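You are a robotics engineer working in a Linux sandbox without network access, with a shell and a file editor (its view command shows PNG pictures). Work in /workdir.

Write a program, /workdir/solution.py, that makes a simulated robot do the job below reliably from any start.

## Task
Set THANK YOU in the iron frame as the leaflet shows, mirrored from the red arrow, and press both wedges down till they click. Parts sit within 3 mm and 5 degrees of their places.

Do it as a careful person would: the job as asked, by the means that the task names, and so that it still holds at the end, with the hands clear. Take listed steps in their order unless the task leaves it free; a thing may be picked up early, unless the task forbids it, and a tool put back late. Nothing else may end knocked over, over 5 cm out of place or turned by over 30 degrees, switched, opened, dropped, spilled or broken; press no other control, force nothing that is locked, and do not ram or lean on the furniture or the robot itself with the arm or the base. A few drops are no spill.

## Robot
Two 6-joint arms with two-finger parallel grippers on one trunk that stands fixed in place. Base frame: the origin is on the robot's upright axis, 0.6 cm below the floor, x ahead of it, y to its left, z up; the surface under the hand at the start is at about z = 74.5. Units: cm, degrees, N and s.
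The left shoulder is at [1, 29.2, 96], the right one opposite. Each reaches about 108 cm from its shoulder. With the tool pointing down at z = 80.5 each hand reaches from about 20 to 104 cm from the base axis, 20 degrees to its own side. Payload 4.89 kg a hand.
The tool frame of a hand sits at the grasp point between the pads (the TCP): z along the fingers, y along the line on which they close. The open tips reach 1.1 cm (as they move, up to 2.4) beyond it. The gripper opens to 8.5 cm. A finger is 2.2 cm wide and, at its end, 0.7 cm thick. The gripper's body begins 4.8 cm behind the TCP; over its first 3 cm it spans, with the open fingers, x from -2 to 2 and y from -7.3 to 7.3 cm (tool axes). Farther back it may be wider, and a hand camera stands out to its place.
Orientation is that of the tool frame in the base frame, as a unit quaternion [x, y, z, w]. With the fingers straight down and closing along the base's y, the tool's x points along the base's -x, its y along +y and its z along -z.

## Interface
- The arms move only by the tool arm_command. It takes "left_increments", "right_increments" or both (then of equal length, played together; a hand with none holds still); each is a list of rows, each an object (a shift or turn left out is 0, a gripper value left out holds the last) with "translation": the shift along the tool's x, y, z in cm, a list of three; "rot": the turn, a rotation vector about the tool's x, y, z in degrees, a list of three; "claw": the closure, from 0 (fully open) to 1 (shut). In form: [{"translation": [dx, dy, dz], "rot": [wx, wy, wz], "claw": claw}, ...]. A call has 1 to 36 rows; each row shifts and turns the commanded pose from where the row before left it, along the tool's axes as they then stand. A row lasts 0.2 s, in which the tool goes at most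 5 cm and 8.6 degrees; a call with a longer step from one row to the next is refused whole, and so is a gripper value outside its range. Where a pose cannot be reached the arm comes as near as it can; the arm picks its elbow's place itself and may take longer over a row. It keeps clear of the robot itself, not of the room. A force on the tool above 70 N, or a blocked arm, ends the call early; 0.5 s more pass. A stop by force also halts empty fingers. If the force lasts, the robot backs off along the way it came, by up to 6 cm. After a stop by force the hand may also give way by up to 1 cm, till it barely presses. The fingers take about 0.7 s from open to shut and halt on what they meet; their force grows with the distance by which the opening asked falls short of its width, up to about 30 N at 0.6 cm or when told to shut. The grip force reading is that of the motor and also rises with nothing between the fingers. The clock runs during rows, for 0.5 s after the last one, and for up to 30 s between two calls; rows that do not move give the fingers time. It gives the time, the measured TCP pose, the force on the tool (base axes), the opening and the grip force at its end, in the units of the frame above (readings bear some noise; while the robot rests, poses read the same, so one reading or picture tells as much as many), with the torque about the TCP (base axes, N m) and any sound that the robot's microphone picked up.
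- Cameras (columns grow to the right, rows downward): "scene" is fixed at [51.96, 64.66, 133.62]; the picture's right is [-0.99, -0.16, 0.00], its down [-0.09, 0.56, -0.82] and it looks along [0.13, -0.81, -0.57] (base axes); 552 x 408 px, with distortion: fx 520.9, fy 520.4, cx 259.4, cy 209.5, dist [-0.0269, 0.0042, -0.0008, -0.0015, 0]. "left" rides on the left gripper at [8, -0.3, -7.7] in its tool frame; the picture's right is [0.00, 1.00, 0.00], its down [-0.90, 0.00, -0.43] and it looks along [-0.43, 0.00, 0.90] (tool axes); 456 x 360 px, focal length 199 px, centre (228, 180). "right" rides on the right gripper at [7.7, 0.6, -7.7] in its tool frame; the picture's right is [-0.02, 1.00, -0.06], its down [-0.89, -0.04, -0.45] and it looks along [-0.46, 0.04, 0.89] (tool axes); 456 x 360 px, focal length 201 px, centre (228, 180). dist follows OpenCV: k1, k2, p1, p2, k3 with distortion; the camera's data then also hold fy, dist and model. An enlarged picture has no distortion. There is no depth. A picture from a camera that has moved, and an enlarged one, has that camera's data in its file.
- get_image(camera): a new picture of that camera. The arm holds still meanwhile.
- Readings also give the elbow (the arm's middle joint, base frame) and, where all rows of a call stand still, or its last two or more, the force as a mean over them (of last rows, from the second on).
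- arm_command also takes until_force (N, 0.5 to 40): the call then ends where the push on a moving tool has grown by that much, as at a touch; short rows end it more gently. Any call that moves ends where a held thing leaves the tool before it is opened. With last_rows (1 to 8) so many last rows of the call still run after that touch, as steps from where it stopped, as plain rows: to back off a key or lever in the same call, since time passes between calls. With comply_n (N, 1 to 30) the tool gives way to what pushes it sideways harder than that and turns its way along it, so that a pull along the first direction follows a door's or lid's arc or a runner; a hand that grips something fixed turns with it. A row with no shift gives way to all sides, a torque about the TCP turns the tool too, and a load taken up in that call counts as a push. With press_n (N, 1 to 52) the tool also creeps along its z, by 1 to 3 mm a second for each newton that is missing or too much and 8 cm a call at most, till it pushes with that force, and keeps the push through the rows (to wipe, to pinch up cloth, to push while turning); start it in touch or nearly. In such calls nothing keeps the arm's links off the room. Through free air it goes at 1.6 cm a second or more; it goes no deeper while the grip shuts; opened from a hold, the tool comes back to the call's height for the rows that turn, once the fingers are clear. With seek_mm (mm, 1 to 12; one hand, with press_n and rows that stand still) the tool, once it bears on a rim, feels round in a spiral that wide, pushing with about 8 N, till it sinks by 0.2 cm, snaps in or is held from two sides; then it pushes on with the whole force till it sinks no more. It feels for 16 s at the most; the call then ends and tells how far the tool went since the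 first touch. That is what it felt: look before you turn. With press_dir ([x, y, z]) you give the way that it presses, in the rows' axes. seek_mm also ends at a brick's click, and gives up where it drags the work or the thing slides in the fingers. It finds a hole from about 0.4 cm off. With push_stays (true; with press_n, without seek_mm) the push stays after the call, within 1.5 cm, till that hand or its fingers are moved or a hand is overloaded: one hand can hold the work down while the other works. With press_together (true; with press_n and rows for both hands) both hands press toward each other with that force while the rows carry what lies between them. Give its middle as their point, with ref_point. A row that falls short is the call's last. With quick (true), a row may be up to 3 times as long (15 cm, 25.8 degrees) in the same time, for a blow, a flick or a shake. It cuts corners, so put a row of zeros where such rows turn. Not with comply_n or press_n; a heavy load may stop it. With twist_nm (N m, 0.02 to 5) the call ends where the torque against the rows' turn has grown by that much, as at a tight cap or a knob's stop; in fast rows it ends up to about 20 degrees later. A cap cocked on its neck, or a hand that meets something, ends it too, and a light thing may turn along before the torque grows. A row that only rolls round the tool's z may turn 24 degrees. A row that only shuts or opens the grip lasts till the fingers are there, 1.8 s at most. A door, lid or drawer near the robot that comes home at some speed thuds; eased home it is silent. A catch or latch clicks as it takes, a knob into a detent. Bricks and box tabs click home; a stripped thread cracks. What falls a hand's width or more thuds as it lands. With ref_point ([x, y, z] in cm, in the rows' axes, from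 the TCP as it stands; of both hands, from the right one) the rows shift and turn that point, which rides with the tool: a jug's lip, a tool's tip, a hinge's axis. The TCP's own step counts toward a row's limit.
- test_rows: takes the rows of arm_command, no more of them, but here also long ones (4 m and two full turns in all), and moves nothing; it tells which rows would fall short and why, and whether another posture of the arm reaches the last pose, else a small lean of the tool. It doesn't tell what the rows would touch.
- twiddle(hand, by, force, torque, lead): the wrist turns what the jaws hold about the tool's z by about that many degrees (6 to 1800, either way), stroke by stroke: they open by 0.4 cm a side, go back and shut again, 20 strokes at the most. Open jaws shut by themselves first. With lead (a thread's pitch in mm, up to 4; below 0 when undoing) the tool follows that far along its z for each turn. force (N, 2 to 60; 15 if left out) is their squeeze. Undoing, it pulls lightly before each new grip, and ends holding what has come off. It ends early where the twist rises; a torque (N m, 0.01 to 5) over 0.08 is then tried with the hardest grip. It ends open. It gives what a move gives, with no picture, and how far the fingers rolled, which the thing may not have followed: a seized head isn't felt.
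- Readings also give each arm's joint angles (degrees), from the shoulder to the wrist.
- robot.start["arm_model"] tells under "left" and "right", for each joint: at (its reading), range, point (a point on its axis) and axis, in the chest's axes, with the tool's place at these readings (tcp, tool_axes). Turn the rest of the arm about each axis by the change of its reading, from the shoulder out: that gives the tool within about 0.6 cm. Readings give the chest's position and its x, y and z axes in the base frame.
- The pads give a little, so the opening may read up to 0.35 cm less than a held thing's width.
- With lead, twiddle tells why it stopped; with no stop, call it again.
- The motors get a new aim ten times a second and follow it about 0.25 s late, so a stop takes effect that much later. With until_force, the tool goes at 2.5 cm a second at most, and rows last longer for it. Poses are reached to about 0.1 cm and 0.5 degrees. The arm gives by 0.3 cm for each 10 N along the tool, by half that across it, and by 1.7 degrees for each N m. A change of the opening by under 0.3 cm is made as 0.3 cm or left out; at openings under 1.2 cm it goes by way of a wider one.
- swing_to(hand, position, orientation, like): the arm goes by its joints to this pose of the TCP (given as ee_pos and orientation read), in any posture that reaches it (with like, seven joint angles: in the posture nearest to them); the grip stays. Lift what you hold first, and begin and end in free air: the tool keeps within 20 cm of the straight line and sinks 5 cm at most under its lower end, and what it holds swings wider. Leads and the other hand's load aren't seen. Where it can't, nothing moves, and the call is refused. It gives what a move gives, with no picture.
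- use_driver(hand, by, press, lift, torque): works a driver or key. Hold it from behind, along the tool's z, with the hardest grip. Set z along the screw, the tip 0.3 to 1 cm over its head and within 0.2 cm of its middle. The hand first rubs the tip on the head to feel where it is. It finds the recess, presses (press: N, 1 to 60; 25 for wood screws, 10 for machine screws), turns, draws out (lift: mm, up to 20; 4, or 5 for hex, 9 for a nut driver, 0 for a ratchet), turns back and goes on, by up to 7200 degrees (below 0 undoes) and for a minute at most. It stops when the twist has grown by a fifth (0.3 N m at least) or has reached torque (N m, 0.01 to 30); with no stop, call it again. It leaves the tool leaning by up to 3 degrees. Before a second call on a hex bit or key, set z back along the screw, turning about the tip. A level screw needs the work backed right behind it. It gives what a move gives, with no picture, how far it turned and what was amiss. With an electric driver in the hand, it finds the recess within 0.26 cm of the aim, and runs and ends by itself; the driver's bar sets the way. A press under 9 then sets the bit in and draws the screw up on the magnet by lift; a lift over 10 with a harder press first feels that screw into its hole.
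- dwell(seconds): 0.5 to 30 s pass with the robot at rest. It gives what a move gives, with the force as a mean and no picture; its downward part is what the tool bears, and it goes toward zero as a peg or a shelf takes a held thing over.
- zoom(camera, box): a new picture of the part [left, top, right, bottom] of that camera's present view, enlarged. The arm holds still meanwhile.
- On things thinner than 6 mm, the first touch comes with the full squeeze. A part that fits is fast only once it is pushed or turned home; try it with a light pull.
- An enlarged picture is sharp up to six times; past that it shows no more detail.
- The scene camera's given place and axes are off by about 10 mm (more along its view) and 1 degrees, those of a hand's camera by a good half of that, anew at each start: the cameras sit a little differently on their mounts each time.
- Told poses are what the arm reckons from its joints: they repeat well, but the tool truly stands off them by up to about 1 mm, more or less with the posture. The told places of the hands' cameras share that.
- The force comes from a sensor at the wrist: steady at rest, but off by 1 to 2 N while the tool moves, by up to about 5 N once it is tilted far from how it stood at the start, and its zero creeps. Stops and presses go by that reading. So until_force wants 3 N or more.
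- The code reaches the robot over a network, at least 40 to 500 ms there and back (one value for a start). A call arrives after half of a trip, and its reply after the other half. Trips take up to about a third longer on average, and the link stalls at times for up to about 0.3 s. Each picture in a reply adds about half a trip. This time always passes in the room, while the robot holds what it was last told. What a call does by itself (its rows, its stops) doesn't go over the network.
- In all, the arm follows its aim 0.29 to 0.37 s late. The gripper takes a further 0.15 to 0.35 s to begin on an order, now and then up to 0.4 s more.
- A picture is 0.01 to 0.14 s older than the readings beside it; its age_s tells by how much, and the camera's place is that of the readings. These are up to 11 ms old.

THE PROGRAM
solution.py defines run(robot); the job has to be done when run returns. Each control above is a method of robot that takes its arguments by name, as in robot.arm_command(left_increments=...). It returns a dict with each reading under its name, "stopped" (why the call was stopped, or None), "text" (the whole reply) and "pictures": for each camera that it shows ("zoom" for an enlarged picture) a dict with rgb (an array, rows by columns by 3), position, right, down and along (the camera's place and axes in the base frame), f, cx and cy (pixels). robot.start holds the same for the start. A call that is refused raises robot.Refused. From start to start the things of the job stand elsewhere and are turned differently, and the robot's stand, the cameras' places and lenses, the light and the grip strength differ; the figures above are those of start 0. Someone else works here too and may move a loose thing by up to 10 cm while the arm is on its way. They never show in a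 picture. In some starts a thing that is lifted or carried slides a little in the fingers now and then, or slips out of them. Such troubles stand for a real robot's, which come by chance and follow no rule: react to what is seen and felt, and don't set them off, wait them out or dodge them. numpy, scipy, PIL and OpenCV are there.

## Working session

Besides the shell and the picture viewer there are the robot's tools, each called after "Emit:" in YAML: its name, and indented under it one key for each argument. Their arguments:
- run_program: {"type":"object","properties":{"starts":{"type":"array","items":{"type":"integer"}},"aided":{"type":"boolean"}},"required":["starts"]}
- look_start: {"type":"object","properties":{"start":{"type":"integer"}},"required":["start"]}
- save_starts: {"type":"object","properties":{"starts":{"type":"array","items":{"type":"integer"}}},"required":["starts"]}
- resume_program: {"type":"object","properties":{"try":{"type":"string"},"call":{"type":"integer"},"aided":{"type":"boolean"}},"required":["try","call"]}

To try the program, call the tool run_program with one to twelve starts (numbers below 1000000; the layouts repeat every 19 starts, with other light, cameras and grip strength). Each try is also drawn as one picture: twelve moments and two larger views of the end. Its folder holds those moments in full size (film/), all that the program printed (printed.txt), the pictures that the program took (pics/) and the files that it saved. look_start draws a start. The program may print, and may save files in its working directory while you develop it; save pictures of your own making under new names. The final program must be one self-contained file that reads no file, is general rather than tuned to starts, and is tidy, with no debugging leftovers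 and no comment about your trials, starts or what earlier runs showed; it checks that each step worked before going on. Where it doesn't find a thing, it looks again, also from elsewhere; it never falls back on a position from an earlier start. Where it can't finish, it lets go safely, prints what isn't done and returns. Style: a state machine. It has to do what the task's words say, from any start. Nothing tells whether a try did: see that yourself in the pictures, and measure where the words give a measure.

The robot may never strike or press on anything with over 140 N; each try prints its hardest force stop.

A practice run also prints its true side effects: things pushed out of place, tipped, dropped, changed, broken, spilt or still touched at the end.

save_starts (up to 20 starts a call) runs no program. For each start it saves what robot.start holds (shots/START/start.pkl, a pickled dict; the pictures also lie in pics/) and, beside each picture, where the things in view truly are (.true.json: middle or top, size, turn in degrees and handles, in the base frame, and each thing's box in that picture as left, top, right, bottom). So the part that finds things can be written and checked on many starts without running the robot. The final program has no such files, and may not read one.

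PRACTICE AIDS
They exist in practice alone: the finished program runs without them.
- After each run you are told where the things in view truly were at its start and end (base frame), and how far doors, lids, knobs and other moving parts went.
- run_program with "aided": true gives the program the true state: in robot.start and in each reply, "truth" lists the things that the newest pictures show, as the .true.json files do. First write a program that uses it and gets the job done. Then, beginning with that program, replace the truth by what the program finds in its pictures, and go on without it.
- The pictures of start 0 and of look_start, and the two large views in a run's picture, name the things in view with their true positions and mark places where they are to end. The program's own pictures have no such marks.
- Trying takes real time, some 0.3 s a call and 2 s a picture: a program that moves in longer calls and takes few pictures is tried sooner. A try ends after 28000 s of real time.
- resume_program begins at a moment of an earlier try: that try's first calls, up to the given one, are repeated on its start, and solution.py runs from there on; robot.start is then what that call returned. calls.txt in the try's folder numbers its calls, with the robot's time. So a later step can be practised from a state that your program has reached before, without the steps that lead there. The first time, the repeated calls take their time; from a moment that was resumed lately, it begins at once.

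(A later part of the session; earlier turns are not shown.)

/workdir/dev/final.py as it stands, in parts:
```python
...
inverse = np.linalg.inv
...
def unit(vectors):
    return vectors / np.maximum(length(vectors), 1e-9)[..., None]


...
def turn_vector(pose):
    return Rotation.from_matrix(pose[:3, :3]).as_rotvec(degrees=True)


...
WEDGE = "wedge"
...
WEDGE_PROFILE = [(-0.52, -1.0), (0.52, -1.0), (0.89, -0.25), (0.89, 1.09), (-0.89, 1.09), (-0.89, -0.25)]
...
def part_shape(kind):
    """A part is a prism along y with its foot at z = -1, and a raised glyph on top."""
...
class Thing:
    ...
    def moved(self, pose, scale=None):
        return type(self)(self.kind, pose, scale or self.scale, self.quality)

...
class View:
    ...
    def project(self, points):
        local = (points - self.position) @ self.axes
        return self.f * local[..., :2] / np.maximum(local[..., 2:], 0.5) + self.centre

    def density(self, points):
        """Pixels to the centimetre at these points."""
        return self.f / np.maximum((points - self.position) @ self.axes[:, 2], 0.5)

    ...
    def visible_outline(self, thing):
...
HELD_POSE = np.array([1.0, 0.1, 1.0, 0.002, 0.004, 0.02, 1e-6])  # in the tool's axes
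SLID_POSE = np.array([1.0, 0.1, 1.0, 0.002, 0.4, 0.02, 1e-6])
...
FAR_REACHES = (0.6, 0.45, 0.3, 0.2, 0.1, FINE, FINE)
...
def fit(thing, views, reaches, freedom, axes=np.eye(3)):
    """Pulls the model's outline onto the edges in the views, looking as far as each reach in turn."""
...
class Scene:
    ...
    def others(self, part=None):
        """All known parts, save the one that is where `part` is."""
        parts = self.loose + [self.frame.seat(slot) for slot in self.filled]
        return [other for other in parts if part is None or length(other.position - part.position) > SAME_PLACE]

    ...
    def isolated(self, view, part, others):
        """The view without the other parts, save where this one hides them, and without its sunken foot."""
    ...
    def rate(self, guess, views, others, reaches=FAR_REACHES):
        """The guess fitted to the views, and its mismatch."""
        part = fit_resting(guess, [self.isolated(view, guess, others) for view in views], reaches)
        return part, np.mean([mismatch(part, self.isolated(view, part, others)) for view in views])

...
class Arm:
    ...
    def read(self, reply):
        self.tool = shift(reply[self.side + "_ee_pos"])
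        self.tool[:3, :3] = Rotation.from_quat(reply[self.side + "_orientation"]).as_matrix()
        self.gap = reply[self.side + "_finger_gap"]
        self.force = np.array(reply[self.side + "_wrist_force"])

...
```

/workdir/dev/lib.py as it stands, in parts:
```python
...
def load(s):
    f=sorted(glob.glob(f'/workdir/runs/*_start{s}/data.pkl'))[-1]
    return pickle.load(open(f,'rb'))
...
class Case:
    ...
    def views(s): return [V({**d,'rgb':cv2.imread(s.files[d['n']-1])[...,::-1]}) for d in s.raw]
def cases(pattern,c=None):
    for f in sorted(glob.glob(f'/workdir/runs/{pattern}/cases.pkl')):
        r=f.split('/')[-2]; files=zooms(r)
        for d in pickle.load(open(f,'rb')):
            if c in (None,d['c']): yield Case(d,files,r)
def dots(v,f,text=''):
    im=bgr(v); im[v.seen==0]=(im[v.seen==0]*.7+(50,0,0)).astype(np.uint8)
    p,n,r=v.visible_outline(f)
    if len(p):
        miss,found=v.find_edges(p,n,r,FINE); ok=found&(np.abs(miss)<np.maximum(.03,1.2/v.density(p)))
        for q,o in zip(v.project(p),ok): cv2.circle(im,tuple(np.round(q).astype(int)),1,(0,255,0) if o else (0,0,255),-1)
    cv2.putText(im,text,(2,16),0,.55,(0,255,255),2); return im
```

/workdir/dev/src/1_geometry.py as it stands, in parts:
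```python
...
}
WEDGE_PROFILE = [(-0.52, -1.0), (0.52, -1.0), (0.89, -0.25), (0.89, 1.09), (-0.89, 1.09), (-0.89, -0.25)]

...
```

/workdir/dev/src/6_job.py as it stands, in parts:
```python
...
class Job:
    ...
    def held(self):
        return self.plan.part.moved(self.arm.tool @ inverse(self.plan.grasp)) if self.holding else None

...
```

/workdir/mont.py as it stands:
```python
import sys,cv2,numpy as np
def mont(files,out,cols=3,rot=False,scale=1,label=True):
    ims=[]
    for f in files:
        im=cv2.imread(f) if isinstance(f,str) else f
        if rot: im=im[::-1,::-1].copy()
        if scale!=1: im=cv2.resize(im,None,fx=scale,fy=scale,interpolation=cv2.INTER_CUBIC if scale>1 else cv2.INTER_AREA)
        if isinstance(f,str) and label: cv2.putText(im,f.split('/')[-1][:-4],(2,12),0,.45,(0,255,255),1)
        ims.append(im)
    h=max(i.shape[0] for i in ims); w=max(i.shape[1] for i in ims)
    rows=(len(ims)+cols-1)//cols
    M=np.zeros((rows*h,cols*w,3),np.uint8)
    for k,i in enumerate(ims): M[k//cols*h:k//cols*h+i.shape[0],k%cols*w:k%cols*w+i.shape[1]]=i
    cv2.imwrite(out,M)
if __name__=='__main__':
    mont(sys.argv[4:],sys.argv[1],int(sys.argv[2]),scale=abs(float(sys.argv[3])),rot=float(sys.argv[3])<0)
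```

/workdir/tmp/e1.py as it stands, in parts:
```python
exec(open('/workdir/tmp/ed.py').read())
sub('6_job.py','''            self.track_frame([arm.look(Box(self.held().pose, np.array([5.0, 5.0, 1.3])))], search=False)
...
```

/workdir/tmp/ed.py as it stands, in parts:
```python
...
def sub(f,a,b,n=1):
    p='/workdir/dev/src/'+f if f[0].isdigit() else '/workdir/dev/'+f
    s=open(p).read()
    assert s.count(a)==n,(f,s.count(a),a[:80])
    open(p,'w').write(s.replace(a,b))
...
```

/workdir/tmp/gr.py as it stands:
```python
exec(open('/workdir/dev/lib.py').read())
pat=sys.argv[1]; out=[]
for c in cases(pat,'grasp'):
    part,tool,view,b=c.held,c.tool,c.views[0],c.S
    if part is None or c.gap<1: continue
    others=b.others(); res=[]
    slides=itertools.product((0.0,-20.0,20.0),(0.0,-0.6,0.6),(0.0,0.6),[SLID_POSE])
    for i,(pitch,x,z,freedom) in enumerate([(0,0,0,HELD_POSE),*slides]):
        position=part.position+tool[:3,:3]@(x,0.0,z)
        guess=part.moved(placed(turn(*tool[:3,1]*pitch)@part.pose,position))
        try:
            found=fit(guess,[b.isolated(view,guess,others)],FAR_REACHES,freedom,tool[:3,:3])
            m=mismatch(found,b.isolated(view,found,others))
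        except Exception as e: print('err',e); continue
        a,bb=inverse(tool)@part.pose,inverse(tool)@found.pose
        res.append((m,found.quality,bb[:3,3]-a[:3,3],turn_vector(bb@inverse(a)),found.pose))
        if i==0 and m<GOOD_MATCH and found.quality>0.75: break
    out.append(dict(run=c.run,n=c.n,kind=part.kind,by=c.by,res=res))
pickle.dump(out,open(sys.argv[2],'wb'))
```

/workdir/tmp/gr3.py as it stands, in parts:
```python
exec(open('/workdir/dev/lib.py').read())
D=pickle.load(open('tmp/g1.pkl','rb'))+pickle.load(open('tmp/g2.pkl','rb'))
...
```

View /workdir/tmp/a.png

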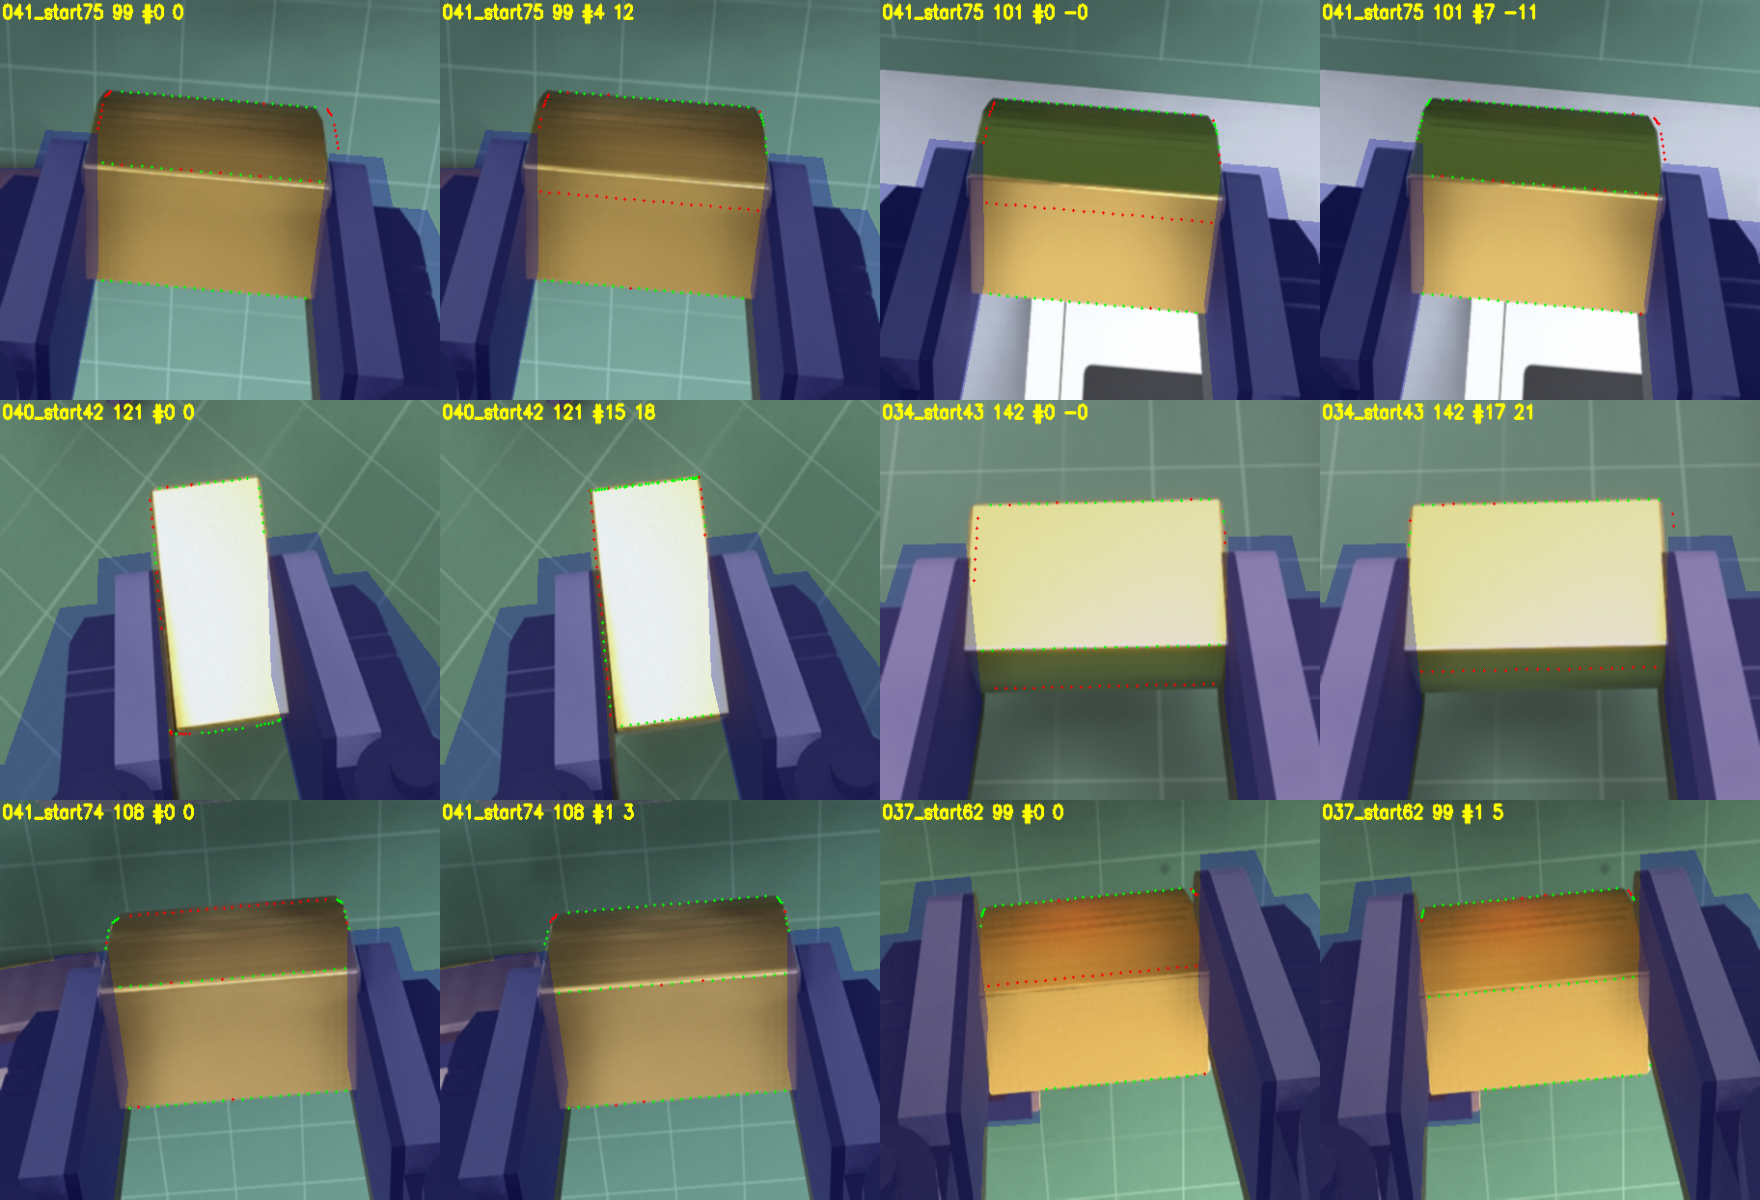

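```bash
cd /workdir && cat > tmp/w3.py <<'EOF'
exec(open('/workdir/dev/lib.py').read())
out=[]
for c in cases('0[34]*','confirm'):
    p=c.part
    if p.kind!=WEDGE or c.by!='pick': continue
    d=c.raw[0]; ray=unit(p.position-d['pose'][:3,3])@p.pose[:3,:3]
    out.append((abs(ray[1]),c))
out.sort(key=lambda x:-x[0]); ims=[]
for a,c in out[:12]:
    v=c.views[0]; f,m=c.S.rate(c.part,[v],c.S.others(c.part))
    q=v.project(f.position); r=int(2.6*v.density(f.position)); k=4
    im=cv2.resize(cv2.imread(c.files[c.n-1]),None,fx=k,fy=k,interpolation=cv2.INTER_CUBIC)
    pts,n,rr=v.visible_outline(f)
    for x in v.project(pts): cv2.circle(im,tuple(np.round((x+.5)*k-.5).astype(int)),2,(0,0,255),-1)
    im=cv2.getRectSubPix(im,(2*r*k,2*r*k),tuple(map(float,q*k)))
    im=cv2.resize(im,(450,450)); cv2.putText(im,f'{c.run} {c.n} {a:.2f} m{m:.3f}',(2,16),0,.5,(0,255,255),1); ims.append(im)
cv2.imwrite('tmp/a.png',np.vstack([np.hstack(ims[i:i+4]) for i in range(0,12,4)]))
EOF
python3 tmp/w3.py; python3 - <<'EOF'
import json,glob
for f in sorted(glob.glob('/workdir/shots/*/pics/*scene*.true.json'))[:8]:
    d=json.load(open(f)); T=d if isinstance(d,list) else d.get('things',d)
    print([(t['name'],t.get('size')) for t in T if 'wedge' in t['name'] or 'frame' in t['name'] or 'chase' in t['name']])
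EOF
```

```text
[('brass wedge', [1.9, 3.6, 2.2]), ('brass wedge', [1.9, 3.6, 2.2]), ('iron type frame', [20.9, 13.1, 1.7])]
[('brass wedge', [1.9, 3.5, 2.2]), ('brass wedge', [1.9, 3.5, 2.2]), ('iron type frame', [20.4, 12.8, 1.7])]
[('brass wedge', [1.8, 3.3, 2.1]), ('brass wedge', [1.8, 3.3, 2.1]), ('iron type frame', [19.1, 12.0, 1.6])]
[('brass wedge', [1.8, 3.3, 2.1]), ('brass wedge', [1.8, 3.3, 2.1]), ('iron type frame', [19.4, 12.1, 1.6])]
[('brass wedge', [1.7, 3.2, 2.0]), ('brass wedge', [1.7, 3.2, 2.0]), ('iron type frame', [18.6, 11.7, 1.5])]
[('brass wedge', [1.9, 3.6, 2.2]), ('brass wedge', [1.9, 3.6, 2.2]), ('iron type frame', [20.8, 13.0, 1.7])]
[('brass wedge', [1.9, 3.6, 2.3]), ('brass wedge', [1.9, 3.6, 2.3]), ('iron type frame', [21.1, 13.2, 1.7])]
[('brass wedge', [1.8, 3.4, 2.1]), ('brass wedge', [1.8, 3.4, 2.1]), ('iron type frame', [19.7, 12.3, 1.6])]
```

View /workdir/tmp/a.png

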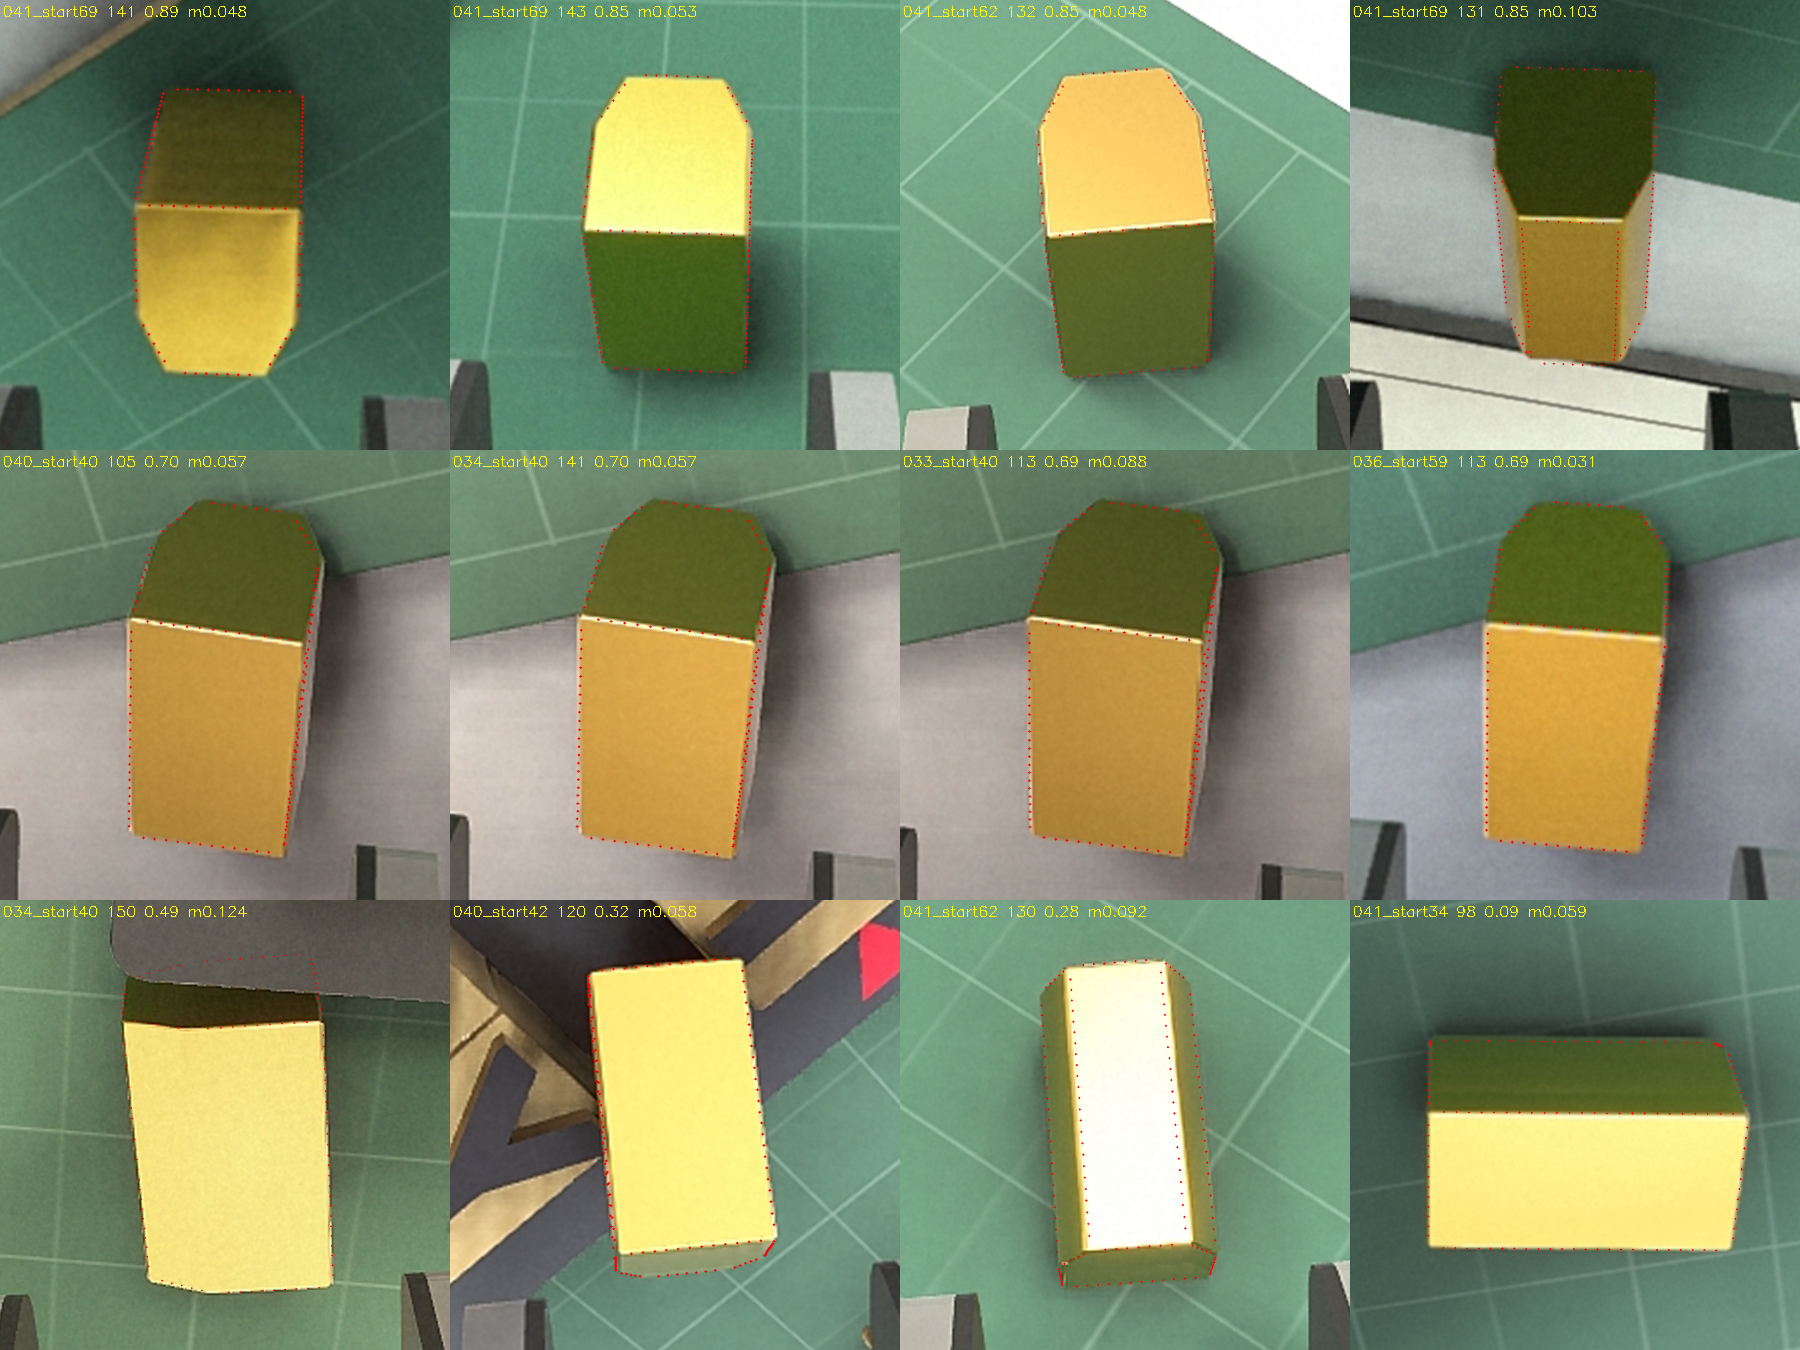

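```bash
cd /workdir && cat > tmp/w4.py <<'EOF'
exec(open('/workdir/dev/lib.py').read())
G=[c for c in cases('0[34]*','grasp') if c.held.kind==WEDGE and c.gap>1]
C=[c for c in cases('0[34]*','confirm') if c.part.kind==WEDGE and c.by=='pick']
C.sort(key=lambda c:-abs((unit(c.part.position-c.raw[0]['pose'][:3,3])@c.part.pose[:3,:3])[1])); C=C[:11]
G=G[::2]; print(len(G),len(C))
def ev(f,s,w=0.89,t=1.09):
    WEDGE_PROFILE[:]=[(-f,-1.0),(f,-1.0),(w,s),(w,t),(-w,t),(-w,s)]; part_shape.cache_clear()
    R=[]
    for c in G:
        o=c.S.others(); v=c.S.isolated(c.views[0],c.held,o)
        a=fit(c.held,[v],FAR_REACHES,HELD_POSE,c.tool[:3,:3]); b=fit(c.held,[v],FAR_REACHES,SLID_POSE,c.tool[:3,:3])
        R.append((a.quality,b.quality,turn_vector(inverse(c.tool)@b.pose@inverse(c.held.pose)@c.tool)[1],*((a.position-c.held.position)@c.tool[:3,:3])))
    R=np.array(R); Q=np.array([(p.quality,m) for p,m in (c.S.rate(c.part,c.views,c.S.others(c.part)) for c in C)])
    print(f,s,w,t,'held q %.3f slid q %.3f pitch med %.2f mad %.2f'%(R[:,0].mean(),R[:,1].mean(),np.median(R[:,2]),np.median(abs(R[:,2]-np.median(R[:,2])))),np.median(R[:,3:],0),'conf q %.3f m %.4f'%tuple(Q.mean(0)),flush=True)
for a in eval(sys.argv[1]): ev(*a)
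EOF
python3 tmp/w4.py '[(f,s) for f in (.52,.56,.60) for s in (-.25,-.33,-.4)]' & python3 tmp/w4.py '[(f,s) for f in (.58,.63,.66) for s in (-.25,-.33,-.4)]'; wait
```

```text
61 11
0.58 -0.25 0.89 1.09 held q 0.788 slid q 0.790 pitch med -0.20 mad 0.50 [-0.08  0.    0.11] conf q 0.783 m 0.0600
61 11
0.52 -0.25 0.89 1.09 held q 0.765 slid q 0.750 pitch med 1.86 mad 1.56 [ 0.05  0.   -0.02] conf q 0.720 m 0.0691
0.58 -0.33 0.89 1.09 held q 0.790 slid q 0.794 pitch med -0.18 mad 0.72 [-0.09  0.    0.11] conf q 0.767 m 0.0609
0.52 -0.33 0.89 1.09 held q 0.761 slid q 0.724 pitch med 1.79 mad 1.86 [ 0.05  0.   -0.02] conf q 0.727 m 0.0682
0.58 -0.4 0.89 1.09 held q 0.788 slid q 0.765 pitch med -0.00 mad 1.50 [-0.1  -0.    0.12] conf q 0.766 m 0.0664
0.52 -0.4 0.89 1.09 held q 0.743 slid q 0.707 pitch med 0.63 mad 2.25 [ 0.05  0.   -0.02] conf q 0.721 m 0.0720
0.63 -0.25 0.89 1.09 held q 0.760 slid q 0.692 pitch med -2.49 mad 1.85 [-0.21  0.    0.23] conf q 0.725 m 0.0686
0.56 -0.25 0.89 1.09 held q 0.785 slid q 0.796 pitch med 0.72 mad 0.73 [-0.04  0.    0.06] conf q 0.771 m 0.0605
0.63 -0.33 0.89 1.09 held q 0.776 slid q 0.708 pitch med -1.49 mad 1.68 [-0.21  0.    0.23] conf q 0.716 m 0.0719
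0.56 -0.33 0.89 1.09 held q 0.792 slid q 0.783 pitch med 0.95 mad 1.12 [-0.04 -0.    0.07] conf q 0.757 m 0.0617
0.63 -0.4 0.89 1.09 held q 0.785 slid q 0.699 pitch med -1.39 mad 2.21 [-0.2   0.    0.23] conf q 0.703 m 0.0733
0.56 -0.4 0.89 1.09 held q 0.796 slid q 0.770 pitch med 0.72 mad 1.24 [-0.04  0.    0.07] conf q 0.775 m 0.0666
0.6 -0.25 0.89 1.09 held q 0.781 slid q 0.776 pitch med -0.64 mad 0.61 [-0.12  0.    0.16] conf q 0.782 m 0.0593
0.66 -0.25 0.89 1.09 held q 0.737 slid q 0.674 pitch med -4.53 mad 2.45 [-0.28 -0.    0.31] conf q 0.713 m 0.0733
0.6 -0.33 0.89 1.09 held q 0.787 slid q 0.794 pitch med -0.57 mad 0.70 [-0.13  0.    0.16] conf q 0.769 m 0.0628
0.66 -0.33 0.89 1.09 held q 0.739 slid q 0.659 pitch med -4.00 mad 2.15 [-0.28 -0.    0.31] conf q 0.709 m 0.0737
0.6 -0.4 0.89 1.09 held q 0.780 slid q 0.756 pitch med -0.69 mad 1.69 [-0.14 -0.    0.17] conf q 0.763 m 0.0680
0.66 -0.4 0.89 1.09 held q 0.750 slid q 0.652 pitch med -3.83 mad 2.40 [-0.28 -0.    0.31] conf q 0.711 m 0.0778
```

```bash
cd /workdir && python3 tmp/w4.py '[(f,-.25,w,t) for f in (.56,.575) for w in (.87,.88) for t in (1.07,1.08,1.09)]' > tmp/o1.txt & python3 tmp/w4.py '[(f,-.2,w,t) for f in (.56,.575) for w in (.88,.89) for t in (1.07,1.08,1.09)]' > tmp/o2.txt; wait; cat tmp/o1.txt tmp/o2.txt
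```

```text
61 11
0.56 -0.25 0.87 1.07 held q 0.813 slid q 0.819 pitch med 0.96 mad 0.93 [ 0.04  0.   -0.05] conf q 0.776 m 0.0603
0.56 -0.25 0.87 1.08 held q 0.793 slid q 0.823 pitch med 0.85 mad 0.77 [ 0.02  0.   -0.02] conf q 0.759 m 0.0643
0.56 -0.25 0.87 1.09 held q 0.784 slid q 0.821 pitch med 0.69 mad 0.82 [0.   0.   0.01] conf q 0.763 m 0.0631
0.56 -0.25 0.88 1.07 held q 0.807 slid q 0.833 pitch med 0.74 mad 1.22 [ 0.02  0.   -0.03] conf q 0.779 m 0.0604
0.56 -0.25 0.88 1.08 held q 0.792 slid q 0.827 pitch med 0.69 mad 1.21 [-0.    0.    0.01] conf q 0.792 m 0.0580
0.56 -0.25 0.88 1.09 held q 0.791 slid q 0.829 pitch med 0.68 mad 1.10 [-0.02  0.    0.04] conf q 0.795 m 0.0558
0.575 -0.25 0.87 1.07 held q 0.793 slid q 0.831 pitch med 0.24 mad 1.16 [ 0.01  0.   -0.02] conf q 0.776 m 0.0608
0.575 -0.25 0.87 1.08 held q 0.781 slid q 0.820 pitch med 0.51 mad 0.81 [-0.01  0.    0.01] conf q 0.767 m 0.0605
0.575 -0.25 0.87 1.09 held q 0.788 slid q 0.816 pitch med 0.02 mad 1.21 [-0.03 -0.    0.05] conf q 0.763 m 0.0609
0.575 -0.25 0.88 1.07 held q 0.802 slid q 0.825 pitch med 0.58 mad 1.10 [-0.01  0.    0.02] conf q 0.790 m 0.0599
0.575 -0.25 0.88 1.08 held q 0.793 slid q 0.822 pitch med 0.41 mad 0.96 [-0.03  0.    0.04] conf q 0.793 m 0.0627
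0.575 -0.25 0.88 1.09 held q 0.785 slid q 0.816 pitch med 0.26 mad 1.11 [-0.05  0.    0.07] conf q 0.790 m 0.0577
61 11
0.56 -0.2 0.88 1.07 held q 0.805 slid q 0.822 pitch med 0.81 mad 1.20 [ 0.02  0.   -0.03] conf q 0.760 m 0.0666
0.56 -0.2 0.88 1.08 held q 0.795 slid q 0.821 pitch med 0.67 mad 1.15 [0.01 0.   0.  ] conf q 0.773 m 0.0624
0.56 -0.2 0.88 1.09 held q 0.793 slid q 0.817 pitch med 0.57 mad 1.03 [-0.02  0.    0.03] conf q 0.766 m 0.0589
0.56 -0.2 0.89 1.07 held q 0.805 slid q 0.820 pitch med 0.68 mad 0.88 [0.01 0.   0.  ] conf q 0.766 m 0.0647
0.56 -0.2 0.89 1.08 held q 0.807 slid q 0.802 pitch med 0.58 mad 0.73 [-0.02  0.    0.03] conf q 0.774 m 0.0610
0.56 -0.2 0.89 1.09 held q 0.789 slid q 0.808 pitch med 0.41 mad 0.74 [-0.04  0.    0.06] conf q 0.769 m 0.0603
0.575 -0.2 0.88 1.07 held q 0.802 slid q 0.822 pitch med 0.32 mad 0.94 [-0.02  0.    0.01] conf q 0.781 m 0.0630
0.575 -0.2 0.88 1.08 held q 0.797 slid q 0.809 pitch med -0.04 mad 0.73 [-0.03 -0.    0.04] conf q 0.781 m 0.0570
0.575 -0.2 0.88 1.09 held q 0.795 slid q 0.806 pitch med -0.26 mad 0.76 [-0.05 -0.    0.07] conf q 0.796 m 0.0569
0.575 -0.2 0.89 1.07 held q 0.798 slid q 0.820 pitch med -0.06 mad 0.61 [-0.03  0.    0.04] conf q 0.772 m 0.0633
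0.575 -0.2 0.89 1.08 held q 0.806 slid q 0.803 pitch med -0.21 mad 0.64 [-0.04  0.    0.06] conf q 0.757 m 0.0592
0.575 -0.2 0.89 1.09 held q 0.793 slid q 0.811 pitch med -0.19 mad 0.48 [-0.06  0.    0.09] conf q 0.764 m 0.0619
```

```bash
cd /workdir && python3 - <<'EOF'
exec(open('tmp/ed.py').read())
sub('dev/src/1_geometry.py','[(-0.52, -1.0), (0.52, -1.0), (0.89, -0.25), (0.89, 1.09), (-0.89, 1.09), (-0.89, -0.25)]','[(-0.57, -1.0), (0.57, -1.0), (0.88, -0.23), (0.88, 1.08), (-0.88, 1.08), (-0.88, -0.23)]')
EOF
grep -n "WEDGE_PROFILE =" dev/src/1_geometry.py; cat tmp/ed.py
sed -i "s/    if part is None or c.gap<1: continue/    if part is None or c.gap<1 or c.run[:3] in ('022','023','026','027','028') or (c.run[:3]=='021' and c.n>70): continue/" tmp/gr.py
(timeout 560 python3 tmp/gr.py '0[24]*' tmp/g1.pkl & timeout 560 python3 tmp/gr.py '03*' tmp/g2.pkl; wait)
cat > tmp/gr2.py <<'EOF'
import pickle,numpy as np
np.set_printoptions(suppress=True,linewidth=200,precision=2)
D=pickle.load(open('tmp/g1.pkl','rb'))+pickle.load(open('tmp/g2.pkl','rb'))
print(len(D), sum(len(d['res'])>1 for d in D))
def sc(x): return x[0]+.1*(1-x[1])+.002*abs(x[3][1])+.02*np.linalg.norm(x[2])
for d in D:
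    r=d['res']
    if len(r)>1:
        n=next((i for i,x in enumerate(r) if x[0]<.12 and x[1]>.75),len(r)-1)
        c=min(range(n+1),key=lambda i:r[i][0]); b=min(range(n+1),key=lambda i:sc(r[i]))
        if max(abs(r[c][3][1]),abs(r[b][3][1]))>4 or np.linalg.norm(r[c][2]-r[b][2])>.15:
          print(d['run'],d['n'],d['kind'],d['by'],'| %.3f q%.2f'%r[0][:2],r[0][2],'| old',c,'%.3f q%.2f'%r[c][:2],r[c][2],'%.1f'%r[c][3][1],'| new',b,*(['%.3f q%.2f'%r[b][:2],r[b][2],'%.1f'%r[b][3][1]] if b!=c else []))
EOF
python3 tmp/gr2.py
```

```text
150:WEDGE_PROFILE = [(-0.52, -1.0), (0.52, -1.0), (0.89, -0.25), (0.89, 1.09), (-0.89, 1.09), (-0.89, -0.25)]
import re,sys
def sub(f,a,b,n=1):
    p='/workdir/dev/src/'+f if f[0].isdigit() else '/workdir/dev/'+f
    s=open(p).read()
    assert s.count(a)==n,(f,s.count(a),a[:80])
    open(p,'w').write(s.replace(a,b))
def between(f,a,b,new):
    p='/workdir/dev/src/'+f if f[0].isdigit() else '/workdir/dev/'+f
    s=open(p).read()
    assert s.count(a)==1,(f,s.count(a),a)
    i=s.index(a); j=s.index(b,i+len(a)) if b else len(s)
    open(p,'w').write(s[:i]+new+s[j:])
706 121
021_start29 66 O set_down | 0.272 q0.37 [-0.32  0.03 -0.35] | old 3 0.081 q0.75 [-1.33  0.08  0.31] -12.1 | new 4 0.083 q0.78 [-1.37  0.08  0.37] -11.9
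025_start27 123 sprig set_down | 0.116 q0.57 [0.01 0.02 0.01] | old 14 0.062 q0.71 [0.17 0.01 0.4 ] 15.6 | new 14
025_start27 158 wedge set_down | 0.182 q0.00 [0. 0. 0.] | old 5 0.169 q0.00 [ 0.19  0.03 -0.17] 4.2 | new 3 0.185 q0.42 [-0.35  0.02  0.27] -6.2
025_start31 126 wedge bring | 0.077 q0.49 [ 0.21 -0.02 -0.05] | old 1 0.044 q0.69 [0.   0.02 0.21] 4.8 | new 1
025_start31 145 wedge bring | 0.079 q0.60 [ 0.26 -0.01 -0.1 ] | old 1 0.041 q0.90 [ 0.02 -0.    0.19] 5.9 | new 1
029_start19 91 Y set_down | 0.189 q0.52 [ 0.    0.05 -0.08] | old 18 0.097 q0.61 [0.36 0.03 0.64] 27.8 | new 18
029_start19 133 U set_down | 0.075 q0.64 [-0.   -0.01  0.08] | old 13 0.046 q0.83 [ 0.08 -0.02  0.11] 5.8 | new 13
029_start34 207 wedge set_down | 0.082 q0.41 [ 0.32 -0.03 -0.34] | old 3 0.044 q0.79 [ 0.02 -0.05  0.08] 11.2 | new 3
029_start34 209 wedge bring | 0.070 q0.66 [0.27 0.02 0.04] | old 1 0.031 q0.84 [ 0.09 -0.02  0.24] 4.4 | new 1
040_start42 121 wedge set_down | 0.089 q0.48 [-0.1   0.07  0.15] | old 15 0.067 q0.53 [-0.03  0.08  0.51] 17.8 | new 0 0.089 q0.48 [-0.1   0.07  0.15] 0.0
040_start61 124 wedge set_down | 0.068 q0.53 [-0.02  0.04  0.03] | old 14 0.031 q0.82 [ 0.02  0.04 -0.03] 5.1 | new 14
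040_start69 117 wedge set_down | 0.159 q0.56 [-0.04  0.01 -0.09] | old 2 0.116 q0.84 [-0.16  0.02  0.09] -4.4 | new 2
040_start69 119 wedge bring | 0.062 q0.54 [ 0.21 -0.02  0.07] | old 1 0.022 q0.85 [0.03 0.01 0.26] 5.1 | new 1
041_start34 116 wedge bring | 0.064 q0.65 [ 0.19  0.01 -0.21] | old 1 0.023 q0.82 [ 0.04 -0.05  0.03] 4.8 | new 1
041_start61 114 wedge set_down | 0.098 q0.45 [-0.04  0.    0.02] | old 5 0.055 q0.70 [ 0.03  0.   -0.08] 5.5 | new 5
041_start69 132 wedge set_down | 0.123 q0.52 [-0.06 -0.02  0.17] | old 17 0.112 q0.60 [ 0.42 -0.04 -0.5 ] 5.1 | new 7 0.114 q0.46 [-0.04 -0.03  0.15] 0.2
041_start75 99 wedge bring | 0.075 q0.63 [ 0.14 -0.   -0.04] | old 4 0.071 q0.56 [-0.24 -0.07  0.36] 11.7 | new 0 0.075 q0.63 [ 0.14 -0.   -0.04] 0.0
041_start75 101 wedge set_down | 0.079 q0.57 [ 0.   -0.   -0.01] | old 7 0.049 q0.67 [ 0.34 -0.02 -0.36] -10.9 | new 5 0.055 q0.73 [ 0.21 -0.05 -0.22] -7.8
033_start54 52 T set_down | 0.126 q0.62 [ 0.02 -0.14  0.11] | old 1 0.034 q0.90 [-0.08 -0.14  0.28] 6.4 | new 1
034_start43 142 wedge set_down | 0.160 q0.57 [-0.21 -0.02  0.34] | old 17 0.115 q0.44 [0.29 0.01 0.08] 20.7 | new 4 0.132 q0.47 [-0.36 -0.03  0.65] 3.5
034_start50 135 wedge bring | 0.067 q0.65 [0.16 0.01 0.03] | old 1 0.032 q0.88 [-0.   -0.01  0.19] 4.5 | new 1
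034_start50 143 wedge set_down | 0.145 q0.46 [-0.25 -0.03  0.41] | old 4 0.145 q0.45 [-0.35 -0.01  0.59] 1.8 | new 1 0.161 q0.58 [-0.   -0.01  0.07] 1.0
034_start54 52 T set_down | 0.114 q0.60 [ 0.04 -0.    0.13] | old 1 0.038 q0.85 [-0.09  0.01  0.31] 5.2 | new 1
037_start50 106 wedge set_down | 0.106 q0.46 [-0.05  0.    0.05] | old 5 0.083 q0.61 [ 0.07 -0.   -0.1 ] 5.7 | new 16 0.093 q0.69 [-0.01  0.   -0.01] 3.2
037_start62 99 wedge bring | 0.063 q0.65 [ 0.21 -0.   -0.04] | old 1 0.019 q0.94 [ 0.05 -0.02  0.12] 4.8 | new 1Traceback (most recent call last):
  File "<stdin>", line 2, in <module>
  File "<string>", line 4, in sub
FileNotFoundError: [Errno 2] No such file or directory: '/workdir/dev/dev/src/1_geometry.py'
```

```bash
cd /workdir && python3 - <<'EOF'
exec(open('tmp/ed.py').read())
sub('1_geometry.py','[(-0.52, -1.0), (0.52, -1.0), (0.89, -0.25), (0.89, 1.09), (-0.89, 1.09), (-0.89, -0.25)]','[(-0.57, -1.0), (0.57, -1.0), (0.88, -0.23), (0.88, 1.08), (-0.88, 1.08), (-0.88, -0.23)]')
EOF
grep -n "WEDGE_PROFILE =" dev/src/1_geometry.py
(timeout 560 python3 tmp/gr.py '0[24]*' tmp/g1.pkl & timeout 560 python3 tmp/gr.py '03*' tmp/g2.pkl; wait); python3 tmp/gr2.py
```

```text
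150:WEDGE_PROFILE = [(-0.57, -1.0), (0.57, -1.0), (0.88, -0.23), (0.88, 1.08), (-0.88, 1.08), (-0.88, -0.23)]
706 98
021_start29 66 O set_down | 0.272 q0.37 [-0.32  0.03 -0.35] | old 3 0.081 q0.75 [-1.33  0.08  0.31] -12.1 | new 4 0.083 q0.78 [-1.37  0.08  0.37] -11.9
025_start27 123 sprig set_down | 0.116 q0.57 [0.01 0.02 0.01] | old 14 0.062 q0.71 [0.17 0.01 0.4 ] 15.6 | new 14
025_start27 158 wedge set_down | 0.181 q0.00 [0. 0. 0.] | old 5 0.168 q0.00 [ 0.18  0.04 -0.18] 4.1 | new 7 0.181 q0.45 [-0.32  0.03  0.23] -6.2
025_start31 145 wedge bring | 0.062 q0.66 [0.14 0.03 0.02] | old 1 0.033 q0.89 [-0.05  0.    0.24] 4.9 | new 1
029_start19 91 Y set_down | 0.189 q0.52 [ 0.    0.05 -0.08] | old 18 0.097 q0.61 [0.36 0.03 0.64] 27.8 | new 18
029_start19 133 U set_down | 0.075 q0.64 [-0.   -0.01  0.08] | old 13 0.046 q0.83 [ 0.08 -0.02  0.11] 5.8 | new 13
029_start34 207 wedge set_down | 0.094 q0.56 [ 0.3  -0.01 -0.33] | old 3 0.032 q0.86 [ 0.03 -0.04  0.07] 10.9 | new 3
029_start37 139 wedge bring | 0.097 q0.47 [0.14 0.01 0.07] | old 7 0.057 q0.59 [ 0.79  0.03 -0.71] -11.0 | new 1 0.066 q0.67 [0.06 0.   0.15] 1.8
040_start42 121 wedge set_down | 0.085 q0.54 [-0.08  0.07  0.12] | old 18 0.062 q0.60 [0.06 0.06 0.33] 17.7 | new 3 0.089 q0.72 [-0.04  0.06  0.  ] 0.6
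040_start61 126 wedge set_down | 0.072 q0.53 [-0.08  0.02  0.06] | old 17 0.037 q0.81 [ 0.65  0.   -0.75] 25.7 | new 3 0.043 q0.72 [-0.11  0.01  0.1 ] -1.0
040_start69 117 wedge set_down | 0.162 q0.54 [-0.09  0.01 -0.06] | old 2 0.116 q0.82 [-0.22  0.02  0.13] -4.8 | new 2
041_start34 116 wedge bring | 0.075 q0.66 [ 0.27  0.02 -0.33] | old 2 0.038 q0.77 [ 0.09 -0.05 -0.02] 6.9 | new 2
041_start75 101 wedge set_down | 0.082 q0.58 [-0.09  0.02  0.07] | old 5 0.030 q0.88 [ 0.2  -0.06 -0.23] -10.1 | new 5
033_start54 52 T set_down | 0.126 q0.62 [ 0.02 -0.14  0.11] | old 1 0.034 q0.90 [-0.08 -0.14  0.28] 6.4 | new 1
034_start43 142 wedge set_down | 0.138 q0.61 [-0.12 -0.04  0.23] | old 18 0.128 q0.46 [ 0.25 -0.    0.28] 24.2 | new 11 0.146 q0.71 [-0.02 -0.05  0.04] -2.1
034_start54 52 T set_down | 0.114 q0.60 [ 0.04 -0.    0.13] | old 1 0.038 q0.85 [-0.09  0.01  0.31] 5.2 | new 1
```

```bash
cd /workdir && cat > tmp/gr3.py <<'EOF'
exec(open('/workdir/dev/lib.py').read())
D=pickle.load(open('tmp/g1.pkl','rb'))+pickle.load(open('tmp/g2.pkl','rb'))
want=[('025_start27',123),('029_start19',91),('029_start34',207),('041_start34',116),('025_start27',158),('021_start29',66)]
def sc(x): return x[0]+.1*(1-x[1])+.002*abs(x[3][1])+.02*np.linalg.norm(x[2])
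ims=[]
for run,n in want:
    d=next(d for d in D if d['run']==run and d['n']==n); c=next(c for c in cases(run,'grasp') if c.n==n)
    r=d['res']; k=next((i for i,x in enumerate(r) if x[0]<.12 and x[1]>.75),len(r)-1); cur=min(range(k+1),key=lambda i:sc(r[i]))
    for i in (0,cur):
        f=c.held.moved(r[i][4]); ims.append(cv2.resize(dots(c.S.isolated(c.views[0],f,c.S.others()),f,f'{run} {n} #{i} {r[i][3][1]:.0f}'),(440,400)))
cv2.imwrite('tmp/a.png',np.vstack([np.hstack(ims[i:i+4]) for i in range(0,12,4)]))
EOF
python3 tmp/gr3.py
```

```text
(no output)
```

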